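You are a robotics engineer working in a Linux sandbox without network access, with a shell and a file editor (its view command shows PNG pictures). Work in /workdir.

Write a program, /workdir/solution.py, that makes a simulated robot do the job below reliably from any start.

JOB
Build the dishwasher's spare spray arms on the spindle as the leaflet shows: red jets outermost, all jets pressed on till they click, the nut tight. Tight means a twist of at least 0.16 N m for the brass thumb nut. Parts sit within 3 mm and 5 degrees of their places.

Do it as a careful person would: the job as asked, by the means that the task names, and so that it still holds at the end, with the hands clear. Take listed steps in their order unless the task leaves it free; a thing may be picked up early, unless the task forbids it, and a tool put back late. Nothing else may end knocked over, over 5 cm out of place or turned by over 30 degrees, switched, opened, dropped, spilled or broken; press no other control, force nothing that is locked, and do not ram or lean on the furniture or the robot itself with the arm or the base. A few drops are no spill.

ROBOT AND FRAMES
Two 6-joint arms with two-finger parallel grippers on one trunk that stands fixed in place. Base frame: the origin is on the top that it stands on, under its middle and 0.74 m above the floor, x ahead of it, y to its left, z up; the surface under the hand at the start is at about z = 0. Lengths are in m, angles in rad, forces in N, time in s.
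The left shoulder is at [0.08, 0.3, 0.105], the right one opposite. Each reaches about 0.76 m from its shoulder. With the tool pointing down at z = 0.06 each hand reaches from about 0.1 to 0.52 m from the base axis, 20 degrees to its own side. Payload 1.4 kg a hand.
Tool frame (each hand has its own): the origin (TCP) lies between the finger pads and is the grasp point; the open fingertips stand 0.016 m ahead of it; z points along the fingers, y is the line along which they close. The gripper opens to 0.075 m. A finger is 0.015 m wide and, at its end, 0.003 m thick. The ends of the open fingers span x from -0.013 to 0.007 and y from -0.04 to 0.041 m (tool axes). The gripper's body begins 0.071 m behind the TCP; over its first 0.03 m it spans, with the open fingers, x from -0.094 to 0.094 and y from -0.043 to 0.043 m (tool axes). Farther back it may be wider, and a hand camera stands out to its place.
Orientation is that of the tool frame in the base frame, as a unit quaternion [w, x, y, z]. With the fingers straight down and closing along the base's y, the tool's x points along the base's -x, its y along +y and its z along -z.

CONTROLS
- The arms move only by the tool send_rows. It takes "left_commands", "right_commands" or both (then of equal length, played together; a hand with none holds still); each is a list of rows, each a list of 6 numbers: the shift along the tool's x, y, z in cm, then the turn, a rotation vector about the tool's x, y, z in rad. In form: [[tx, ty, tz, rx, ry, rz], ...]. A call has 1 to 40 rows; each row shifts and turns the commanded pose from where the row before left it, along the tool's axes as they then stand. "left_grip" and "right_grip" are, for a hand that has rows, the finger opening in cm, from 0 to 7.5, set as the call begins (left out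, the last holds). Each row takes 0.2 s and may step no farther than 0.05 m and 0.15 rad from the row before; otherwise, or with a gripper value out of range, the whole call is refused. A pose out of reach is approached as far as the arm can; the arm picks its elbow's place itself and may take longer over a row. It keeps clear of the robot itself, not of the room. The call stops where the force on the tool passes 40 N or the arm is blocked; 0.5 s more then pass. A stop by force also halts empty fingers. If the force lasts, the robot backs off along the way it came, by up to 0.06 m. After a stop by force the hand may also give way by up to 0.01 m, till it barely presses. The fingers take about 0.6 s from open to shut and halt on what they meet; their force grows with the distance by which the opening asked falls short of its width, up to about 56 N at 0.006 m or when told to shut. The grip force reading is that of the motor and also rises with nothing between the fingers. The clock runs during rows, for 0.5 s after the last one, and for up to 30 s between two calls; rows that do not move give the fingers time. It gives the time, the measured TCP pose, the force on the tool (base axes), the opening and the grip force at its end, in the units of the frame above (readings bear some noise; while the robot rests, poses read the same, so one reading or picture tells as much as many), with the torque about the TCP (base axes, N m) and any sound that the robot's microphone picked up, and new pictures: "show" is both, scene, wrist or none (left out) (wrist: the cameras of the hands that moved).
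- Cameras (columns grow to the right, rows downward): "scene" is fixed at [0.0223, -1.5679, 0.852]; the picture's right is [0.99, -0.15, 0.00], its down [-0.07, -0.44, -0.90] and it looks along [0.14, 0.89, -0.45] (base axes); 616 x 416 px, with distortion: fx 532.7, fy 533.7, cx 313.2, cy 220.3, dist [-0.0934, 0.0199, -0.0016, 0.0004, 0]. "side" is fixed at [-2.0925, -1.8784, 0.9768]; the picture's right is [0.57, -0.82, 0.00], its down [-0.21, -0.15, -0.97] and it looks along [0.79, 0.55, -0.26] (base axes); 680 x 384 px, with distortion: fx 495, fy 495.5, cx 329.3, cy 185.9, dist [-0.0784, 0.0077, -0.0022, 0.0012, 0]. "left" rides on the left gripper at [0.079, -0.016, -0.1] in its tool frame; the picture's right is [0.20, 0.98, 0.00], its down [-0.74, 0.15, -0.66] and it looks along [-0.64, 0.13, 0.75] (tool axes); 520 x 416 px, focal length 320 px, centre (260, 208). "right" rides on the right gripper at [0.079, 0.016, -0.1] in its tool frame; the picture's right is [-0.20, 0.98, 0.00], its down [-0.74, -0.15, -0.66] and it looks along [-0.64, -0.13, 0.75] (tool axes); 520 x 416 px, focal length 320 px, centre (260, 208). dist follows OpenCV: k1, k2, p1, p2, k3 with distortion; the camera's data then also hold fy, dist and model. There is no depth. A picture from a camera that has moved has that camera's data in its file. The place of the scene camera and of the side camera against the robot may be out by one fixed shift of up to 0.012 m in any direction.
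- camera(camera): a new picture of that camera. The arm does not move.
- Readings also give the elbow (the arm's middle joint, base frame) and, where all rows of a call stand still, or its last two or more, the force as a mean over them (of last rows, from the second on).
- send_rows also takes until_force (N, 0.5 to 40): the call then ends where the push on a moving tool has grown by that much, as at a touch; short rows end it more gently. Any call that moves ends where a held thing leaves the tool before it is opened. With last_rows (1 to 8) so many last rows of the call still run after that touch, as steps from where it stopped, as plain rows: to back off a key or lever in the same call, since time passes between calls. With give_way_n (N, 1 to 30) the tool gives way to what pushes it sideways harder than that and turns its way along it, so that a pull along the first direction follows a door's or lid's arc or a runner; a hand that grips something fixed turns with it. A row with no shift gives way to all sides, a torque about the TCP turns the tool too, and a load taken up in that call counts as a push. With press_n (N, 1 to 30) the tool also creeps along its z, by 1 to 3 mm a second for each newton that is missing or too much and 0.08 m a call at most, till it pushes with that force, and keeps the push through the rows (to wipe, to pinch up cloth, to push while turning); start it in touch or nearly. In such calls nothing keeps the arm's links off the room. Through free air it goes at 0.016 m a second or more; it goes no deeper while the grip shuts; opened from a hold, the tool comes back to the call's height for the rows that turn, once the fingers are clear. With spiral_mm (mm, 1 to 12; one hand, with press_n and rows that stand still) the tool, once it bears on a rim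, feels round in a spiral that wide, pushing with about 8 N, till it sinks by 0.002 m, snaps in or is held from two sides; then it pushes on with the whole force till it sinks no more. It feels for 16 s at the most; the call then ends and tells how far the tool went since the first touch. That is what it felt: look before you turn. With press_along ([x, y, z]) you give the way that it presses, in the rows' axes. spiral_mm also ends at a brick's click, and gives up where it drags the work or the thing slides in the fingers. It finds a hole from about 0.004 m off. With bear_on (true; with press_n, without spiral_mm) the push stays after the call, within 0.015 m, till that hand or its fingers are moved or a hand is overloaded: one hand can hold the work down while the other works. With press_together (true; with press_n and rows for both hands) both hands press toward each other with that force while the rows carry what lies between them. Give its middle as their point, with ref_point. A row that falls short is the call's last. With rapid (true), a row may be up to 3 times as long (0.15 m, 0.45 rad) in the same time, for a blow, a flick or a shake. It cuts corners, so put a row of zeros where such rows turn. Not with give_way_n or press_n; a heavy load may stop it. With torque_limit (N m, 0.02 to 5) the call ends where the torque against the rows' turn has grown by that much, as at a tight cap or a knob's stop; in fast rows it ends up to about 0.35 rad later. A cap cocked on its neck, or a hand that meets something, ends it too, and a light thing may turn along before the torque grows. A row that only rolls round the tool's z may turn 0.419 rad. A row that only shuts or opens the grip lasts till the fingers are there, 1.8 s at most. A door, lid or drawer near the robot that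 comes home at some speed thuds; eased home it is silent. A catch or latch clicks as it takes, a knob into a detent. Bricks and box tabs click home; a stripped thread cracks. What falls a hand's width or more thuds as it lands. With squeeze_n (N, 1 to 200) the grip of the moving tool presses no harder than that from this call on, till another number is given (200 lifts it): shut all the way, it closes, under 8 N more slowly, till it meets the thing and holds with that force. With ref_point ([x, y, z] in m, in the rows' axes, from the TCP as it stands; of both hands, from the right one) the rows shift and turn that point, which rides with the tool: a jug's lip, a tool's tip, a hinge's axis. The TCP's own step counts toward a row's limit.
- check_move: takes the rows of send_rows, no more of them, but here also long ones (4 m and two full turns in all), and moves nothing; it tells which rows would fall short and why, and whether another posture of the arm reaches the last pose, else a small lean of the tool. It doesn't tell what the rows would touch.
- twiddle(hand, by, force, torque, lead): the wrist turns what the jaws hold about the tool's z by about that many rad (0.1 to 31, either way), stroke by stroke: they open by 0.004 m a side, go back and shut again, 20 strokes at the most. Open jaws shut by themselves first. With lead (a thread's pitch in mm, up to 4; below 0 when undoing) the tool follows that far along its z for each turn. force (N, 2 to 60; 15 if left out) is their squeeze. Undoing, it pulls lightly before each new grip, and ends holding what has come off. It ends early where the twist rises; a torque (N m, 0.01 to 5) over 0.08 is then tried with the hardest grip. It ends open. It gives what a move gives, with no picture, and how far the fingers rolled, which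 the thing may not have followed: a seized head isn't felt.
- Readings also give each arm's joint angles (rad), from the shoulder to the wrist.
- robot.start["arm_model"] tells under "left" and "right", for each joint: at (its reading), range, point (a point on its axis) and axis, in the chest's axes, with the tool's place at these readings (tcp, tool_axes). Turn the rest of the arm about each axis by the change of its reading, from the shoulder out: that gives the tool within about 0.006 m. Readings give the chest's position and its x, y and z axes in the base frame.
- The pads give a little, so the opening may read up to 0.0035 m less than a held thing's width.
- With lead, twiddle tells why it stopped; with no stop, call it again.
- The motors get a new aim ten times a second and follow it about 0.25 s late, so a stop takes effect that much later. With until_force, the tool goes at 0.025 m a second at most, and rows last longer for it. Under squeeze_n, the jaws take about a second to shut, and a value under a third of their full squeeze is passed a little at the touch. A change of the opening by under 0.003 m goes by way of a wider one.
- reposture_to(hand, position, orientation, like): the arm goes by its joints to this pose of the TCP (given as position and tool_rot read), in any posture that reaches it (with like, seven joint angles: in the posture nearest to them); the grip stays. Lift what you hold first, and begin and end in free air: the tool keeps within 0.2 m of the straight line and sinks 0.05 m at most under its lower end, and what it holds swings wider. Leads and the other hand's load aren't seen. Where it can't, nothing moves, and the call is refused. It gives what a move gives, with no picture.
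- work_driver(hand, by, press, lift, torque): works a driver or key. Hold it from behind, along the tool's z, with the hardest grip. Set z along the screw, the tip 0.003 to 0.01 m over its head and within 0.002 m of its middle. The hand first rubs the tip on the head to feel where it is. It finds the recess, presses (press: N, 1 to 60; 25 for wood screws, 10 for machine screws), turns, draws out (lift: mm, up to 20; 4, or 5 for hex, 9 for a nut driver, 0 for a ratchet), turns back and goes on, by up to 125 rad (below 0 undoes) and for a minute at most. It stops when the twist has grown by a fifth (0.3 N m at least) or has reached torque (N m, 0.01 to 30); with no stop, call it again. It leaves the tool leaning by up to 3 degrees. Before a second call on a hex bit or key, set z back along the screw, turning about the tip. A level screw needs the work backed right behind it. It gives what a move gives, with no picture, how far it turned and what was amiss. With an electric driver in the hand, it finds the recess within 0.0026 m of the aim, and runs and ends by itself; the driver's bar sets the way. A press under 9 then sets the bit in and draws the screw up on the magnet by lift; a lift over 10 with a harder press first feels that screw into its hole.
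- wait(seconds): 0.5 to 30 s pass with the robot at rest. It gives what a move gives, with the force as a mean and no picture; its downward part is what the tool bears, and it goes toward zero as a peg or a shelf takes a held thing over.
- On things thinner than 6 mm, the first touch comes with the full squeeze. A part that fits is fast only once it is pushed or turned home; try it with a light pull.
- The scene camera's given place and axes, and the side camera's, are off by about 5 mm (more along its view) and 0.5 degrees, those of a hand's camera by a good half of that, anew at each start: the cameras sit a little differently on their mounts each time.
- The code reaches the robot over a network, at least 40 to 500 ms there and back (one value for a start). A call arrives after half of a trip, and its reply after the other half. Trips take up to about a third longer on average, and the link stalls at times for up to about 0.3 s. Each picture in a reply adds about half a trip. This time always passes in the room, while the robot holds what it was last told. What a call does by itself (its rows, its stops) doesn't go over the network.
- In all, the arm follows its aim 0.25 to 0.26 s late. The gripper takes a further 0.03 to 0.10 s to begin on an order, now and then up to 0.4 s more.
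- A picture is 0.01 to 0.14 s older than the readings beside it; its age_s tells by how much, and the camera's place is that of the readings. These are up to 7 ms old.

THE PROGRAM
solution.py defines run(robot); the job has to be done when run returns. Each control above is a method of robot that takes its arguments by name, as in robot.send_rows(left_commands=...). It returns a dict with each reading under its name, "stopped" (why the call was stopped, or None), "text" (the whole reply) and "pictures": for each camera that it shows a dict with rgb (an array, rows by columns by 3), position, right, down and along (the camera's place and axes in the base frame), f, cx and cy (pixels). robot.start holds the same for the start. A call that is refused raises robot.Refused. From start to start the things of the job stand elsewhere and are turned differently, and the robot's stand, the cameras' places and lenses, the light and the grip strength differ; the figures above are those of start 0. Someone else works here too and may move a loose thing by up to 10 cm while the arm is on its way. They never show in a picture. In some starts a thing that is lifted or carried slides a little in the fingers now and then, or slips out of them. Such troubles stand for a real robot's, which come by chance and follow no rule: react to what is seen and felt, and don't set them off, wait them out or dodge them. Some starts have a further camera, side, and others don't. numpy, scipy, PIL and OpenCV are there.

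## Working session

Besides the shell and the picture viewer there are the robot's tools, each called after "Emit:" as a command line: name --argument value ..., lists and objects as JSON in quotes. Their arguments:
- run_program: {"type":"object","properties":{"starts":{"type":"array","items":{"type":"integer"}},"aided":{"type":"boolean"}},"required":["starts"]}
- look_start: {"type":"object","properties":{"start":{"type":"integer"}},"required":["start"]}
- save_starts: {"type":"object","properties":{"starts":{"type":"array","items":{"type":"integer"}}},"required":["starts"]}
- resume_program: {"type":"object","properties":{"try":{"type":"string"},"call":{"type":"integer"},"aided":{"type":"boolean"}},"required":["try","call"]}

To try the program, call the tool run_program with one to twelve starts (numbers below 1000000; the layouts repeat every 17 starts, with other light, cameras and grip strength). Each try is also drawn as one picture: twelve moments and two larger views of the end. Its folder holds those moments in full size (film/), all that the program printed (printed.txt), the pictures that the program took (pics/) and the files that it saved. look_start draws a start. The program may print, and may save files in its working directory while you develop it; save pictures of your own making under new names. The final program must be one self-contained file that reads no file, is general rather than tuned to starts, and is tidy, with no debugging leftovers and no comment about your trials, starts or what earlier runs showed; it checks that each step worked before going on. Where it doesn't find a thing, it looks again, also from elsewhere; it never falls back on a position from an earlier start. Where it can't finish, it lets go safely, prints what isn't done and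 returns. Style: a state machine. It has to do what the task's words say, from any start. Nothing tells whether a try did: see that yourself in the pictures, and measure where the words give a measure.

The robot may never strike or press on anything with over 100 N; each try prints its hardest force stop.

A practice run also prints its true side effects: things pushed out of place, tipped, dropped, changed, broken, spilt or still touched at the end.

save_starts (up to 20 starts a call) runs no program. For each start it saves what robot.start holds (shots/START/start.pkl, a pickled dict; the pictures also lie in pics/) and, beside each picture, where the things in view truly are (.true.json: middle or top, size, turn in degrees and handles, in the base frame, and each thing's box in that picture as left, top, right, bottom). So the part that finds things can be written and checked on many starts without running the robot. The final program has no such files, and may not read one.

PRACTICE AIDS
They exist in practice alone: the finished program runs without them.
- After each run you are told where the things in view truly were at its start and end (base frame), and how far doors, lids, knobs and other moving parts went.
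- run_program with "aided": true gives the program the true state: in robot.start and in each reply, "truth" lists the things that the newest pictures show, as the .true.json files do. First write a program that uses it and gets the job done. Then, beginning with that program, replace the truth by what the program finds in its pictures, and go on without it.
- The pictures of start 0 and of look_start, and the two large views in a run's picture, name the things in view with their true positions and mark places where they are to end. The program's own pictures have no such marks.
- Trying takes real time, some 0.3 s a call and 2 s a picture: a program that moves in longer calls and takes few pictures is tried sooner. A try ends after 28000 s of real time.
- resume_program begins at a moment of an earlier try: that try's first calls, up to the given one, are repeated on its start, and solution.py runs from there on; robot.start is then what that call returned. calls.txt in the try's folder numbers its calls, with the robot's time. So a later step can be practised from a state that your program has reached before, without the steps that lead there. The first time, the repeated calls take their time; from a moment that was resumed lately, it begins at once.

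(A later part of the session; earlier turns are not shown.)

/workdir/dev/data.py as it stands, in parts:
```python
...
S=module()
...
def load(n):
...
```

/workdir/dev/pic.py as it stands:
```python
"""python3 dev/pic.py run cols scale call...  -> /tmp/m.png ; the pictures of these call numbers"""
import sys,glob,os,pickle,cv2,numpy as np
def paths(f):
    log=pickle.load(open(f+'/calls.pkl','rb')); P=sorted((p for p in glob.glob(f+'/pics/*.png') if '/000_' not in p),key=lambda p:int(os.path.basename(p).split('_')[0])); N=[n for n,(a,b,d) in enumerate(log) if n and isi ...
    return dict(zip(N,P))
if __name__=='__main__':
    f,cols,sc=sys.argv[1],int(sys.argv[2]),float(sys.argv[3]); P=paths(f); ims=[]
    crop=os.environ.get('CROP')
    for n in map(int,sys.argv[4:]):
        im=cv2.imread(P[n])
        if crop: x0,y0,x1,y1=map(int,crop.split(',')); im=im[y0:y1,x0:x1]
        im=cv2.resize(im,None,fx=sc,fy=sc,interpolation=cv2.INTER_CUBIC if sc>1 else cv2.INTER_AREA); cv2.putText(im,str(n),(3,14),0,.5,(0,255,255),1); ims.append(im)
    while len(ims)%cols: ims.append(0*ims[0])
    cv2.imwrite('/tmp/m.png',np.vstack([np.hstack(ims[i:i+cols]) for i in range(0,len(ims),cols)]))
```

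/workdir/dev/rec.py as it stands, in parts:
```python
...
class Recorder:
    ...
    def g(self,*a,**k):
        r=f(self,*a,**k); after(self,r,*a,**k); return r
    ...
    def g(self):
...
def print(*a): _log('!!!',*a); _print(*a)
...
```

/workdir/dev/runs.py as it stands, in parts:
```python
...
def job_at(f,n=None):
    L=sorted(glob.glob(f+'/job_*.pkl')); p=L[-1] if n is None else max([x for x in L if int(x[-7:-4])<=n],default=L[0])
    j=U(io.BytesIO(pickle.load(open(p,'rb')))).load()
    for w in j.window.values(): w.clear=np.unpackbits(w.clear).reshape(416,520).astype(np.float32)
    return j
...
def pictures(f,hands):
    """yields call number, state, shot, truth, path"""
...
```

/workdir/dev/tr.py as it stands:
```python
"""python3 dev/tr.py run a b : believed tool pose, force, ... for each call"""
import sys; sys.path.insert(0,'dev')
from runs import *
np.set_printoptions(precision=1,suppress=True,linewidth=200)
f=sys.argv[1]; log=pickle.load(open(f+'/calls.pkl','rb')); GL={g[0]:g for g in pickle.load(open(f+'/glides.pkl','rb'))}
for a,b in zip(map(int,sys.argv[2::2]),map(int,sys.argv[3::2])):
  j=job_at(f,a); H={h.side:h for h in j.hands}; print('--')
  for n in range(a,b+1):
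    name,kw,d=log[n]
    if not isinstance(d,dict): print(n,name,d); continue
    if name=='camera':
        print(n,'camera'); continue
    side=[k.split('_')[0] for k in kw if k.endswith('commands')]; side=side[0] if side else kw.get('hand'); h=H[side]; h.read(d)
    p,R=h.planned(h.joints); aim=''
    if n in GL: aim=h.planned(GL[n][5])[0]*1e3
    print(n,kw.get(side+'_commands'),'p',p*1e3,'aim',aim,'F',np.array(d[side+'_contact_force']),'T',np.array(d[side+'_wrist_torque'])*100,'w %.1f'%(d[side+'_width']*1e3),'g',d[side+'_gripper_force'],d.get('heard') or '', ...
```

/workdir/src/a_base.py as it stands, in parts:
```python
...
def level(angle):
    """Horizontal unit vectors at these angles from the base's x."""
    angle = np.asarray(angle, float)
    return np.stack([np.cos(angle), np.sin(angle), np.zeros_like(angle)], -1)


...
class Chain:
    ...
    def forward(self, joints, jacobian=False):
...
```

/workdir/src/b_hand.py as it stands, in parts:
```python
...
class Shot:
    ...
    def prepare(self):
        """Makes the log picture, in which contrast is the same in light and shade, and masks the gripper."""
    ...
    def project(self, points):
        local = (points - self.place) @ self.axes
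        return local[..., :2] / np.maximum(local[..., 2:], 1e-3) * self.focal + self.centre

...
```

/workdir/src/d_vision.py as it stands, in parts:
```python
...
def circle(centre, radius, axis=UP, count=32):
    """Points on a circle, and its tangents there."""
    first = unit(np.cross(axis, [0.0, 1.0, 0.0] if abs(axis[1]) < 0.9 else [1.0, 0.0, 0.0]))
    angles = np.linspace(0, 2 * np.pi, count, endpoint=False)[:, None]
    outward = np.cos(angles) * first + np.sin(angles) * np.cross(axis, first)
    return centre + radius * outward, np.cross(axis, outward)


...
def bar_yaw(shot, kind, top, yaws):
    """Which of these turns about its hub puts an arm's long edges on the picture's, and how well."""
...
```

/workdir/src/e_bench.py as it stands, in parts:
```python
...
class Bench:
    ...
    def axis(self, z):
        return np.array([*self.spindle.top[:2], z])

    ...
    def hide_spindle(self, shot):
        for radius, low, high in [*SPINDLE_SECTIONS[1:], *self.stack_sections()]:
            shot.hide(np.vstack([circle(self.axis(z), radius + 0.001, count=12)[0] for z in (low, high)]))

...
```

View /tmp/m.png

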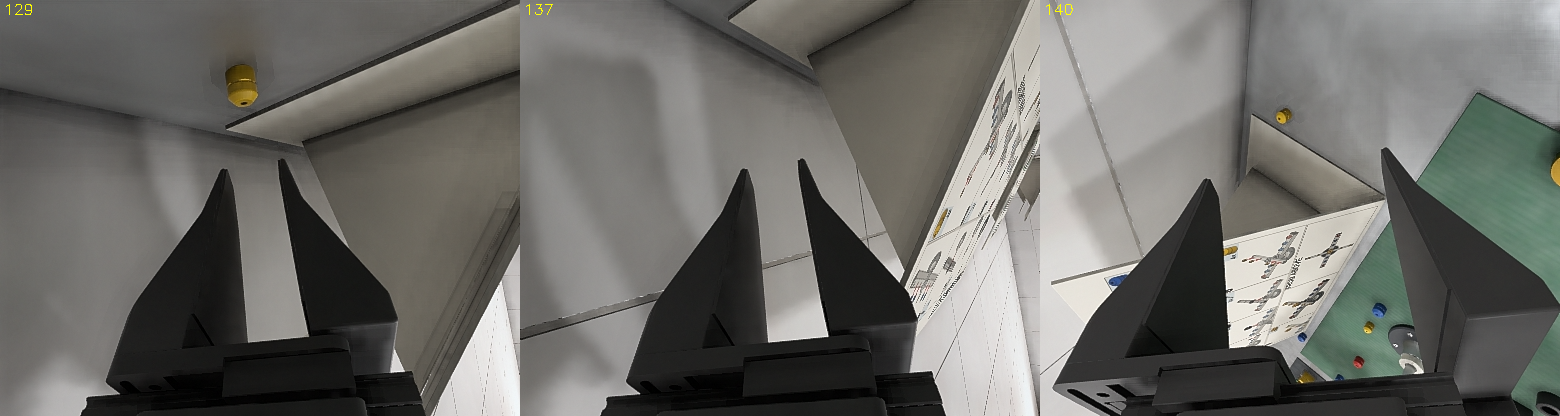

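```bash
cd /workdir && grep -n -B22 -A22 "passed its limit" runs/028_start41/log.txt | cut -c1-210 | head -90
```

```text
361-      settle #515 z 121 miss [-0.4 -0.   0.8] sag [-1. -6. -8. -0.  4.  2.]
362-      #519 HEARD snap STOP None
363-      look #523 spindle [(array([-4.8, -0.5]), 0.75)] arms [('wide', 269.7, [(-90.0, 0)]), ('thin', 8.2, [(-180.0, 0)])] new []
364-#523 t=1447 cpu=100 CHOOSE
365-   plan yellow rinse jet left cost 1.5 tilt 0.30 open 28 at [450.5 -44.3  18. ] yaw 345 -> [500.8  55.2  92. ] 
366-#523 t=1447 cpu=100 FETCH
367-      settle #529 z 65 miss [-0.3 -0.3  1.2] sag [-2. -7. -5.  0.  5.  5.]
368-      look #530 spindle [] arms [] new []
369-    true-believed [-0.5  1.3  0.5] tilt 0 yaw -75.0
370-#530 t=1470 cpu=101 GRASP
371-      settle #532 z 37 miss [ 1.1 -0.8  3.5] sag [ -4. -10.  -4.   3.   0.   3.]
372-      settle #535 z 25 miss [-0.9  1.8 -2.2] sag [-3. -5. -4. -3. -5. -1.]
373-      held #537 shift None foot [ 0.5 -0.  20.4] w 12.6 true-believed [-0.8  1.5  1.7] tilt 0 yaw -75.0
374-#537 t=1493 cpu=101 CARRY
375-      settle #542 z 136 miss [ 23.1 -13.6   5.1] sag [ -1.  23. -25.  25. -12. -13.]
376-      look #543 spindle [] arms [] new []
377-      held #543 shift [-0.5 -0.2 -0.8] foot [ 0.  -0.2 19.6] w 12.6 true-believed [-6.6  4.1 -2.9] tilt 7 yaw -75.0
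378-      goal shift [0. 0. 0.] true-goal [  0.2 -15.2   0. ]
379-#543 t=1507 cpu=101 PRESS
380-      settle #546 z 122 miss [ 24.  -15.2   6.5] sag [ -0. -19.   1.  25. -14. -17.]
381-!!! the yellow rinse jet didn't click
382-#569 t=1579 cpu=101 CARRY
383:      #572 HEARD None STOP stopped in row 7 (left hand): the force on the tool passed its limit at 40 N (the readings are from after the stop); the commanded pose is now the measured one
384:!!! stopped: stopped in row 7 (left hand): the force on the tool passed its limit at 40 N (the readings are from after the stop); the commanded pose is now the measured one
385-#572 t=1585 cpu=102 RECOVER
386-#572 t=1585 cpu=102 CARRY
387:      #576 HEARD None STOP stopped in row 5 (left hand): the force on the tool passed its limit at 40 N (the readings are from after the stop); the commanded pose is now the measured one
388:!!! stopped: stopped in row 5 (left hand): the force on the tool passed its limit at 40 N (the readings are from after the stop); the commanded pose is now the measured one
389-#576 t=1594 cpu=102 RECOVER
390-#576 t=1594 cpu=102 CARRY
391-      settle #580 z 135 miss [ 25.4 -16.1  13. ] sag [-2.  3.  6. 25.  1.  3.]
392-      look #581 spindle [] arms [] new []
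393-      held #581 shift [-0.  -0.2  0. ] foot [ 0.  -0.3 19.6] w 12.6 true-believed [-7.9  7.  -5.1] tilt 9 yaw -76.0
394-      goal shift [0. 0. 0.] true-goal [  0.2 -15.2   0. ]
395-#581 t=1605 cpu=103 PRESS
396-      settle #584 z 122 miss [-0.2 -0.7  1.9] sag [-2. -1. 12. -6.  1.  4.]
397-!!! the yellow rinse jet didn't click
398-#607 t=1677 cpu=103 FIND_SPOT
399-#607 t=1677 cpu=103 CARRY
400-      settle #611 z 62 miss [-0.1  1.4 -4. ] sag [ -4. -14.  -3.  -2.  -4. -10.]
401-      look #612 spindle [] arms [] new []
402-      held #612 shift [ 0. -0.  0.] foot [ 0.  -0.3 19.6] w 12.6 true-believed [-2.   0.4 -0.2] tilt 1 yaw -135.0
403-#612 t=1689 cpu=104 PUT_DOWN
404-      settle #614 z 22 miss [ 1.  -1.9  3.6] sag [-2.  4. -5.  0. -7. -8.]
405-      look #617 spindle [] arms [] new [('yellow rinse jet', array([ 243.1, -110.3,   18. ]))]
406-#617 t=1704 cpu=104 CHOOSE
407-   plan yellow rinse jet left cost 0.9 tilt 0.45 open 28 at [ 243.1 -110.3   18. ] yaw 300 -> [500.8  55.2  92. ] 
408-#617 t=1704 cpu=104 FETCH
409-      settle #622 z 65 miss [-0.   0.7 -2.6] sag [  2. -11.  -2.  -5.   5.   7.]
410-      look #623 spindle [] arms [] new []
```

```bash
cd /workdir && sed -n 3,60p runs/028_start35/log.txt | cut -c1-170; sed -n 3,40p runs/028_start31/log.txt | cut -c1-170
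```

```text
   plan slide ring right cost 0.9 tilt 0.15 open 48 at [ 352.2 -193.4   11.9] yaw 105 -> [ 391.  -260.5   29. ] 
#81 t=120 cpu=31 FETCH
      settle #84 z 61 miss [-0.7 -1.7 -0.8] sag [ 1. -0. -2. -1. -2. -0.]
      look #85 spindle [] arms [] new []
    true-believed [-2.   0.5  0.6] tilt 0 yaw 31.0
#85 t=162 cpu=32 GRASP
      settle #86 z 31 miss [ 0.8 -0.5  2.5] sag [ 1.  4. -0. -3. -6. -1.]
      settle #87 z 21 miss [-0.1  0.1 -0.4] sag [-0.  3. -0. -3. -8. -1.]
      held #89 shift [-1.6  0.2 -2. ] foot [-1.   0.2 16.2] w 32.0 true-believed [-0.6  3.4 -0.9] tilt 0 yaw 30.0
#89 t=173 cpu=32 CARRY
      settle #94 z 140 miss [-0.3  1.2 -2.3] sag [-3. -9. -4. -2.  3.  2.]
      look #95 spindle [(array([-0.6,  0.8]), 0.69)] arms [] new []
      held #95 shift [ 0.  -0.1  0. ] foot [-1.   0.1 16.2] w 32.0 true-believed [ 1.5 -0.9 -1.1] tilt 1 yaw -75.0
      goal shift [-0.5  0.8 -0.3] 
#95 t=190 cpu=32 THREAD
      settle #96 z 131 miss [-0.3  0.2  0.2] sag [-3. -8. -5. -2.  3. -1.]
      settle #97 z 118 miss [0.2 0.1 1.7] sag [-3. -5. -3. -2.  3. -4.]
      settle #99 z 108 miss [ 0.6 -0.   8.2] sag [ -2.  21.  12. -14.   5.   1.]
      settle #102 z 108 miss [0.6 0.5 8.1] sag [ -5.  23.  10. -11.   2.  -3.]
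      settle #105 z 108 miss [0.7 0.7 8.1] sag [ -8.  23.  10. -11.  -3.  -6.]
!!! the slide ring doesn't slide down
#106 t=238 cpu=33 CARRY
      settle #110 z 140 miss [-1.1  1.8 -2.1] sag [-5. -8. -2. -4.  4.  2.]
      look #111 spindle [(array([0.2, 1.2]), 0.65)] arms [] new []
      held #111 shift [-0.   0.2  0. ] foot [-1.   0.3 16.2] w 32.0 true-believed [-0.6 -3.4 -2. ] tilt 1 yaw -119.0
      goal shift [ 0.3  1.1 -0.3] 
#111 t=246 cpu=33 THREAD
      settle #113 z 131 miss [ 0.3  0.1 -0.4] sag [-6. -9. -3.  1.  3. -1.]
      settle #114 z 118 miss [-0.1 -0.2  1.4] sag [-7. -7. -2. -1.  0. -2.]
      settle #116 z 108 miss [ 0.4 -0.5  8.3] sag [ -2.  20.  13. -13.   5.   1.]
      settle #119 z 108 miss [0.1 1.1 8.4] sag [-6. 24.  8. -8.  7. -2.]
      settle #122 z 108 miss [ 0.4 -0.3  8.3] sag [ -5.  22.  11. -11.   1.  -1.]
!!! the slide ring doesn't slide down
#123 t=297 cpu=34 FIND_SPOT
#123 t=297 cpu=34 CARRY
      settle #127 z 59 miss [-0.8  0.2  0.9] sag [-4. -1. -2.  0.  3.  1.]
      look #128 spindle [] arms [] new []
      held #128 shift [-0.1 -0.  -0.2] foot [-1.1  0.3 16. ] w 32.0 true-believed [ 3.4 -0.7 -2.3] tilt 0 yaw -75.0
#128 t=308 cpu=34 PUT_DOWN
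      settle #130 z 19 miss [ 0.7 -0.5  2.4] sag [ 1.  9. -0. -5.  6.  4.]
      look #133 spindle [] arms [] new [('slide ring', array([242.2,  46.2,  12. ]))]
#133 t=322 cpu=35 CHOOSE
   plan slide ring right cost 0.8 tilt 0.30 open 48 at [242.2  46.2  12. ] yaw 90 -> [ 390.8 -260.1   29. ] 
#133 t=322 cpu=35 FETCH
      settle #137 z 62 miss [ 0.2 -1.2 -2.7] sag [ 3. -9. -3. -1. -5. -4.]
      look #138 spindle [] arms [] new []
!!! the slide ring isn't where it was
    true-believed [ 0.6 -0.2  0.5] tilt 0 yaw -75.0
#138 t=335 cpu=36 CHOOSE
#138 t=335 cpu=36 SEARCH
      look #144 spindle [(array([-1.4,  1. ]), 0.74)] arms [] new [('slide ring', array([242.8,  46.1,  12. ]))]
#144 t=351 cpu=37 CHOOSE
   plan slide ring right cost 0.8 tilt 0.30 open 48 at [242.8  46.1  12. ] yaw 90 -> [ 390.7 -260.2   29. ] 
#144 t=351 cpu=38 FETCH
      settle #149 z 62 miss [-1.2 -1.   0.3] sag [ 0.  1. -4. -1.  0. -2.]
      look #150 spindle [] arms [] new []
    true-believed [ 0.2 -0.   0.5] tilt 0 yaw -75.0
#150 t=370 cpu=38 GRASP
   plan slide ring right cost 1.4 tilt 0.30 open 48 at [419.2  -1.9  12. ] yaw 45 -> [390.4 -59.8  29. ] 
#81 t=145 cpu=31 FETCH
      settle #85 z 62 miss [-0.6  0.1  1. ] sag [-2.  7. -0. -3. -3. -3.]
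      look #86 spindle [] arms [] new []
    true-believed [-1.3  0.1  0.5] tilt 0 yaw 135.0
#86 t=191 cpu=32 CHOOSE
   plan slide ring right cost 1.4 tilt 0.30 open 48 at [419.3  -2.1  12. ] yaw 45 -> [390.4 -59.8  29. ] 
#86 t=191 cpu=32 FETCH
      settle #90 z 62 miss [-1.8  0.2 -1.4] sag [-3.  3. -2. -3. -3. -4.]
      look #91 spindle [] arms [] new []
!!! the slide ring isn't where it was
    true-believed [83.7 11.1  0.5] tilt 0 yaw 112.0
#91 t=200 cpu=33 CHOOSE
#91 t=200 cpu=33 SEARCH
      look #97 spindle [(array([0.9, 1.4]), 0.72)] arms [] new [('slide ring', array([505.4,  11.4,  12. ]))]
#97 t=219 cpu=34 CHOOSE
   plan slide ring right cost 1.0 tilt 0.45 open 48 at [505.4  11.4  12. ] yaw 0 -> [390.4 -59.7  29. ] 
#97 t=219 cpu=34 FETCH
      settle #103 z 62 miss [1.2 2.5 5.9] sag [-3.  2. -5.  1.  3.  2.]
      look #104 spindle [] arms [] new []
!!! the slide ring isn't where it was
    true-believed [-2.4 -2.3  0.5] tilt 0 yaw 112.0
#104 t=245 cpu=35 CHOOSE
#104 t=245 cpu=35 SEARCH
      look #109 spindle [] arms [] new [('slide ring', array([504.2,   9.7,  12. ]))]
#109 t=259 cpu=37 CHOOSE
   plan slide ring right cost 1.0 tilt 0.45 open 48 at [504.2   9.7  12. ] yaw 0 -> [390.4 -59.7  29. ] 
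#109 t=259 cpu=37 FETCH
      settle #114 z 62 miss [-0.7  1.2 -0.6] sag [-2.  1. -3.  2.  3.  1.]
      look #115 spindle [] arms [] new []
    true-believed [-0.2  0.1  0.5] tilt 0 yaw 112.0
#115 t=279 cpu=38 CHOOSE
   plan slide ring right cost 1.0 tilt 0.45 open 48 at [503.2   8.9  12. ] yaw 0 -> [390.3 -59.7  29. ] 
#115 t=279 cpu=38 FETCH
      settle #119 z 62 miss [ 0.2 -0.1 -1.1] sag [ -1. -10.   6.  -6.   5.   2.]
      look #120 spindle [] arms [] new []
    true-believed [-0.2  0.1  0.5] tilt 0 yaw 112.0
#120 t=290 cpu=39 GRASP
```

```bash
cd /workdir && python3 dev/pic.py runs/028_start41 3 1 523 543 581 && cp /tmp/m.png /tmp/a.png && python3 dev/pic.py runs/028_start35 3 1 89 95 138 && cp /tmp/m.png /tmp/b.png && python3 -c "
import cv2,numpy as np
cv2.imwrite('/tmp/m.png',np.vstack([cv2.imread('/tmp/a.png'),cv2.imread('/tmp/b.png')]))"; python3 dev/tr.py runs/028_start41 537 548 568 584
```

```text
--
537 camera
538 6 p [448.6 -45.1  75.5] aim [446.5 -43.2  64.9] F [-7.7  8.6 -3.6] T [-4. -7.  1.] w 12.6 g 59.1  
539 13 p [522.9  41.3 139.7] aim  F [ 1.9 -1.  -1.2] T [-40. -65.   9.] w 12.6 g 59.2  
540 None p [524.4  40.3 134. ] aim  F [-26.9  16.1 -20.2] T [-56. -95.   4.] w 12.6 g 59.3  
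541 15 p [519.7  44.  112.5] aim [495.5  56.6 135.7] F [ 7.3 -4.5  1.4] T [7. 5. 0.] w 12.6 g 58.9  
542 15 p [518.5  43.  140.5] aim [495.5  56.6 135.7] F [ 3.4 -2.1  2.1] T [ 1. -3.  3.] w 12.6 g 58.5  
543 camera
544 17 p [522.8  40.7 111.4] aim [495.3  56.8 121.8] F [ 4.2 -1.6  2.8] T [3. 5. 9.] w 12.6 g 59.0  
545 15 p [515.8  44.6 119.6] aim [495.3  56.8 121.8] F [-2.5  1.7  0.3] T [ 0. -3.  8.] w 12.6 g 59.0  
546 15 p [519.1  41.6 128.4] aim [495.3  56.8 121.8] F [ 1.3 -0.5  2. ] T [-1. -1.  5.] w 12.6 g 59.1  
547 12 p [517.7  43.1 105.9] aim [495.3  56.8 108.8] F [-6.5  3.5 -4.4] T [-4. -8.  7.] w 12.6 g 58.6  
548 8 p [518.4  42.6 105.8] aim [495.3  56.8 104.8] F [ 3.  -2.9  2.4] T [4. 2. 6.] w 12.6 g 59.1  
--
568 7 p [513.4  44.5 116. ] aim [495.3  56.8 122.8] F [ 6.  -3.4  2.4] T [5. 3. 0.] w 12.6 g 58.8  
569 5 p [513.4  44.7 132.5] aim [495.3  56.8 134.8] F [ 4.2 -2.4  2.6] T [ 0. -1.  0.] w 12.6 g 59.0  
570 9 p [519.5  42.5 136.5] aim  F [-10.    6.3  -5.2] T [-3. -7. -1.] w 12.6 g 58.7  
571 None p [517.5  42.1 157.8] aim  F [-8.7  5.7 -5.6] T [-39. -71.  -2.] w 12.6 g 58.6  
572 15 p [521.3  40.2 114.8] aim  F [ 9.  -5.4  1.9] T [7. 6. 0.] w 12.6 g 58.4  stopped in row 7 (left hand): the force on the tool passed i
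573 10 p [510.4  46.5 137. ] aim  F [ 6.7 -4.2  0.5] T [-19. -24.  -9.] w 12.6 g 59.0  
574 None p [514.2  44.  145.7] aim  F [-9.7  6.7 -6.6] T [-41. -52.  -6.] w 12.6 g 59.3  
575 15 p [514.6  44.4 142.2] aim [495.3  56.8 134.8] F [-7.8  4.  -5.4] T [-33. -52.  -5.] w 12.6 g 58.9  
576 15 p [525.6  39.4 110.2] aim  F [-8.6  5.6 -7. ] T [ 4. -1.  3.] w 12.6 g 59.7  stopped in row 5 (left hand): the force on the tool passed i
577 10 p [520.1  40.7 154.9] aim  F [ 3.9 -1.9  0.1] T [-30. -57.  -2.] w 12.6 g 59.5  
578 None p [514.9  44.8 137.8] aim  F [ 3.3 -1.1 -0.5] T [-27. -45.   2.] w 12.6 g 58.4  
579 15 p [516.1  43.7 134.7] aim [495.3  56.8 134.8] F [ 4.5 -2.3  0. ] T [-34. -51.  -1.] w 12.6 g 59.2  
580 15 p [520.8  41.  147.5] aim [495.3  56.8 134.8] F [-10.    5.4  -8.5] T [-52. -87.  -3.] w 12.6 g 59.6  
581 camera
582 17 p [489.6  61.1 116.8] aim [495.3  56.9 121.8] F [ 1.4 -1.   0.3] T [0. 0. 1.] w 12.6 g 59.4  
583 15 p [493.2  58.3 123.8] aim [495.3  57.  121.8] F [-4.6  2.5 -2.6] T [-1. -1. -4.] w 12.6 g 59.2  
584 15 p [495.4  56.6 123.7] aim [495.3  57.  121.8] F [-1.6  0.   0.5] T [ 0.  4. -4.] w 12.6 g 58.9  
```

View /tmp/m.png

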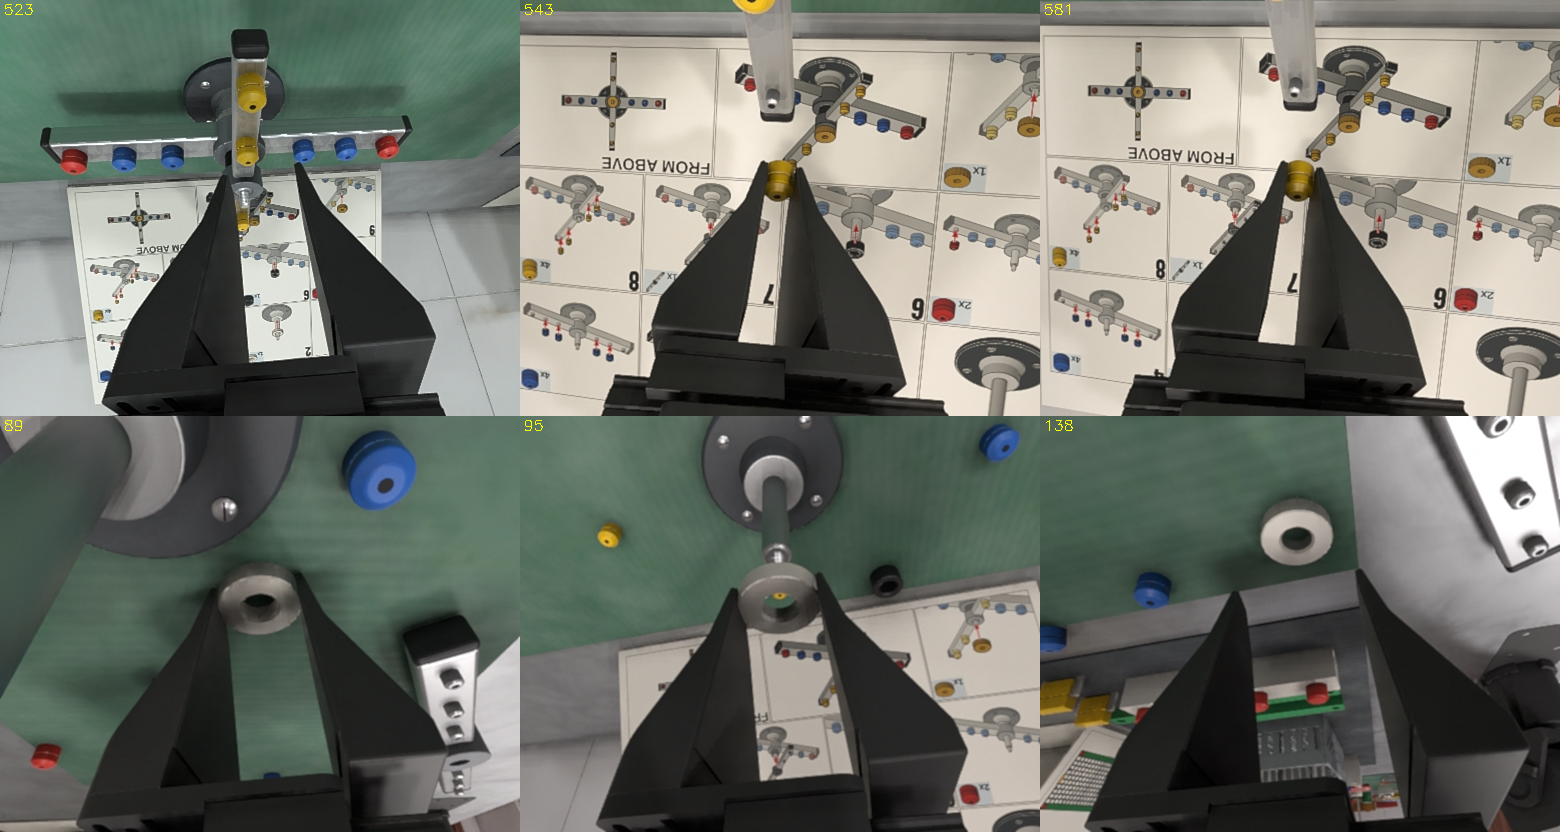

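```bash
cd /workdir && python3 - <<'E'
import pickle,numpy as np
np.set_printoptions(precision=3,suppress=True,linewidth=200)
log=pickle.load(open('/workdir/runs/028_start41/calls.pkl','rb')); G={g[0]:g for g in pickle.load(open('/workdir/runs/028_start41/glides.pkl','rb'))}
print(log[0][2]['arm_model']['left']['range'])
for n in list(range(537,549))+list(range(569,586)):
    d=log[n][2]
    if 'left_joint angles' in d: print(n,log[n][0][:6],d['left_joint angles'],d['left_elbow'],G[n][5] if n in G else '')
E
```

```text
[[-2.58309, 3.01942], [-1.53589, 2.05949], [0.0, 0.0], [0.03491, 3.05433], [-1.53589, 1.53589], [0.03491, 3.10669], [-2.05949, 2.05949]]
538 send_r [0.771, 0.86, 0.0, 0.754, 1.112, 1.723, 0.45] [0.2168, 0.146, 0.2775] [0.772 0.894 0.734 1.136 1.721 0.448]
539 send_r [0.545, 0.895, 0.0, 0.443, 1.278, 1.669, 0.243] [0.2504, 0.1852, 0.2693] 
540 repost [0.545, 0.885, 0.0, 0.49, 1.243, 1.669, 0.243] [0.2508, 0.1872, 0.2718] 
541 send_r [0.546, 0.918, 0.0, 0.506, 1.262, 1.672, 0.243] [0.2597, 0.1846, 0.2651] [0.547 0.9   0.432 1.414 1.665 0.234]
542 send_r [0.548, 0.843, 0.0, 0.541, 1.236, 1.67, 0.241] [0.2446, 0.1842, 0.2784] [0.547 0.9   0.432 1.414 1.665 0.234]
544 send_r [0.546, 0.878, 0.0, 0.592, 1.187, 1.665, 0.234] [0.2492, 0.1854, 0.2734] [0.547 0.825 0.632 1.289 1.665 0.233]
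545 send_r [0.546, 0.822, 0.0, 0.658, 1.173, 1.665, 0.234] [0.2406, 0.1882, 0.287] [0.547 0.825 0.632 1.289 1.665 0.233]
546 send_r [0.548, 0.827, 0.0, 0.62, 1.18, 1.662, 0.23] [0.2422, 0.1895, 0.2835] [0.547 0.825 0.632 1.289 1.665 0.233]
547 send_r [0.546, 0.799, 0.0, 0.756, 1.093, 1.66, 0.23] [0.2409, 0.1925, 0.2884] [0.547 0.791 0.746 1.208 1.665 0.234]
548 send_r [0.546, 0.792, 0.0, 0.773, 1.075, 1.66, 0.229] [0.2367, 0.1917, 0.2904] [0.547 0.784 0.776 1.186 1.665 0.234]
569 send_r [0.548, 0.824, 0.0, 0.602, 1.216, 1.658, 0.229] [0.242, 0.1884, 0.2845] [0.547 0.888 0.459 1.399 1.665 0.233]
570 send_r [0.545, 0.857, 0.0, 0.531, 1.237, 1.658, 0.229] [0.2488, 0.187, 0.2787] 
571 repost [0.546, 0.846, 0.0, 0.466, 1.278, 1.656, 0.229] [0.2438, 0.1874, 0.283] 
572 send_r [0.546, 0.929, 0.0, 0.478, 1.264, 1.66, 0.227] [0.2579, 0.1796, 0.265] 
573 send_r [0.546, 0.871, 0.0, 0.492, 1.302, 1.66, 0.229] [0.2474, 0.1867, 0.2735] 
574 repost [0.548, 0.859, 0.0, 0.485, 1.285, 1.658, 0.229] [0.2506, 0.1826, 0.2785] 
575 send_r [0.546, 0.866, 0.0, 0.485, 1.286, 1.66, 0.229] [0.2492, 0.1861, 0.2769] [0.547 0.888 0.459 1.399 1.665 0.233]
576 send_r [0.546, 0.937, 0.0, 0.48, 1.248, 1.667, 0.23] [0.259, 0.1783, 0.2579] 
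577 send_r [0.55, 0.867, 0.0, 0.44, 1.281, 1.665, 0.23] [0.2481, 0.1836, 0.2754] 
578 repost [0.546, 0.88, 0.0, 0.473, 1.295, 1.663, 0.23] [0.2496, 0.1831, 0.2733] 
579 send_r [0.548, 0.89, 0.0, 0.469, 1.292, 1.665, 0.23] [0.251, 0.1846, 0.2717] [0.547 0.888 0.459 1.399 1.665 0.233]
580 send_r [0.548, 0.871, 0.0, 0.463, 1.269, 1.665, 0.232] [0.2502, 0.1871, 0.2762] [0.547 0.888 0.459 1.399 1.665 0.233]
582 send_r [0.546, 0.827, 0.0, 0.646, 1.311, 1.665, 0.232] [0.2425, 0.1887, 0.2856] [0.547 0.824 0.633 1.289 1.665 0.233]
583 send_r [0.546, 0.817, 0.0, 0.637, 1.297, 1.665, 0.234] [0.245, 0.1879, 0.2859] [0.547 0.824 0.633 1.289 1.665 0.233]
584 send_r [0.548, 0.827, 0.0, 0.618, 1.299, 1.665, 0.234] [0.2429, 0.1878, 0.2823] [0.547 0.824 0.633 1.289 1.665 0.233]
585 send_r [0.546, 0.799, 0.0, 0.77, 1.196, 1.665, 0.234] [0.2389, 0.1922, 0.2887] [0.547 0.791 0.747 1.208 1.665 0.233]
```

```bash
cd /workdir && cat > /tmp/t2.py <<'E'
import sys; sys.path.insert(0,'dev')
from runs import *
J=job_at('runs/028_start41'); c=J.hands[1].chain
for j3 in np.arange(0,1,.1):
    q=np.array([.5,.85,j3,1.3,1.66,.2]); p,R,Jm=c.forward(q,True); print('%.1f det %.4f'%(j3,np.linalg.det(Jm)),p)
print(c.points,c.axes)
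# misses of all glides against j3
rows=[]
for f in sorted(glob.glob('runs/02[78]_*')):
    for n,side,L,calm,before,aim,sag,q,w in pickle.load(open(f+'/glides.pkl','rb')):
        if calm>=6: rows.append((aim[2],aim[3],np.abs(q-aim)[3],np.abs(q-aim)[2],int(f[-2:]),n,calm))
r=np.array(rows)
for lo in np.arange(0,1,.1):
    m=(r[:,0]>=lo)&(r[:,0]<lo+.1)
    if m.any(): print('j3 %.1f n %d  j4 miss med %.3f max %.3f | j3 miss med %.3f max %.3f'%(lo,m.sum(),np.median(r[m,2]),r[m,2].max(),np.median(r[m,3]),r[m,3].max()))
print(r[r[:,2]>.06])
E
python3 /tmp/t2.py
```

```text
0.0 det -0.0067 [0.54 0.05 0.32]
0.1 det -0.0041 [0.54 0.05 0.29]
0.2 det -0.0012 [0.54 0.05 0.25]
0.3 det 0.0018 [0.53 0.05 0.22]
0.4 det 0.0050 [0.53 0.05 0.19]
0.5 det 0.0082 [0.52 0.06 0.16]
0.6 det 0.0113 [0.51 0.06 0.13]
0.7 det 0.0142 [0.49 0.07 0.1 ]
0.8 det 0.0170 [0.48 0.08 0.08]
0.9 det 0.0194 [0.46 0.09 0.05]
[[0.06 0.3  0.06]
 [0.08 0.3  0.11]
 [0.19 0.3  0.34]
 [0.44 0.3  0.34]
 [0.48 0.3  0.27]
 [0.44 0.3  0.24]] [[ 0.    0.   -1.  ]
 [ 0.01  1.    0.  ]
 [ 0.01  1.    0.  ]
 [ 0.01  1.    0.  ]
 [ 1.   -0.01 -0.01]
 [ 0.01  0.01  1.  ]]
j3 0.4 n 11  j4 miss med 0.039 max 0.180 | j3 miss med 0.021 max 0.109
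j3 0.5 n 8  j4 miss med 0.011 max 0.024 | j3 miss med 0.020 max 0.052
j3 0.6 n 32  j4 miss med 0.007 max 0.120 | j3 miss med 0.013 max 0.100
j3 0.7 n 59  j4 miss med 0.004 max 0.024 | j3 miss med 0.006 max 0.038
j3 0.8 n 97  j4 miss med 0.003 max 0.037 | j3 miss med 0.006 max 0.059
j3 0.9 n 132  j4 miss med 0.004 max 0.021 | j3 miss med 0.007 max 0.056
[[  0.43   1.41   0.15   0.07  41.   541.    12.  ]
 [  0.43   1.41   0.18   0.11  41.   542.    12.  ]
 [  0.63   1.29   0.1    0.05  41.   544.    12.  ]
 [  0.63   1.29   0.12   0.03  41.   545.    12.  ]
 [  0.63   1.29   0.11   0.02  41.   546.    12.  ]
 [  0.46   1.4    0.11   0.03  41.   575.    12.  ]
 [  0.46   1.4    0.1    0.    41.   579.    12.  ]
 [  0.46   1.4    0.12   0.01  41.   580.    12.  ]
 [  0.65   1.46   0.07   0.1   41.   747.     6.  ]]
```

```bash
cd /workdir && cat > /tmp/t3.py <<'E'
import sys; sys.path.insert(0,'dev')
from runs import *
f='runs/028_start41'; J=job_at(f,523); B=J.bench
for n,st,s,truth,p in pictures(f,J.hands):
    if n==523: break
s.prepare(); B.hide_spindle(s); top=B.axis(.1)
for y in range(-10,11,2): print(y,'%.2f'%S.bar_yaw(s,S.THIN,top,np.radians([y]))[1],end=' | ')
im=cv2.resize(s.rgb[...,::-1]*(0.5+.5*s.clear[...,None]),None,fx=4,fy=4).astype(np.uint8)
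for y,col in((0,(0,255,0)),(8.2,(0,0,255))):
    for d in np.arange(-.13,.13,.005):
        for w in(-1,1):
            u=s.project(top-.008*S.UP+d*S.level(np.radians(y))+w*.0075*S.level(np.radians(y+90))); cv2.circle(im,tuple(((u+.5)*4).astype(int)),2,col,-1)
cv2.imwrite('/tmp/m.png',im[:1000,600:1500])
E
python3 /tmp/t3.py; grep -h "look #" runs/028_*/log.txt | python3 -c "
import sys,re,numpy as np
E=[]
for l in sys.stdin:
    for m in re.finditer(r\"\('(wide|thin)', ([-\d.]+), \[\(([-\d.]+), (\d+)\)\]\)\",l):
        e=(float(m[2])-float(m[3])+90)%180-90; E.append((m[1]=='thin',e))
E=np.array(E)
for k in(0,1):
    e=np.abs(E[E[:,0]==k,1]); print(k,len(e),np.percentile(e,[50,90,99]).round(1),np.sort(e)[-8:].round(1))"
```

```text
-10 0.29 | -8 0.42 | -6 0.34 | -4 0.25 | -2 0.25 | 0 0.44 | 2 0.63 | 4 0.39 | 6 0.41 | 8 0.52 | 10 0.45 | 0 311 [0.4 1.2 2. ] [1.8 1.8 1.9 1.9 2.  2.  2.4 2.6]
1 136 [0.4 1.3 2.8] [1.7 1.7 2.  2.1 2.3 2.3 3.1 8.2]
```

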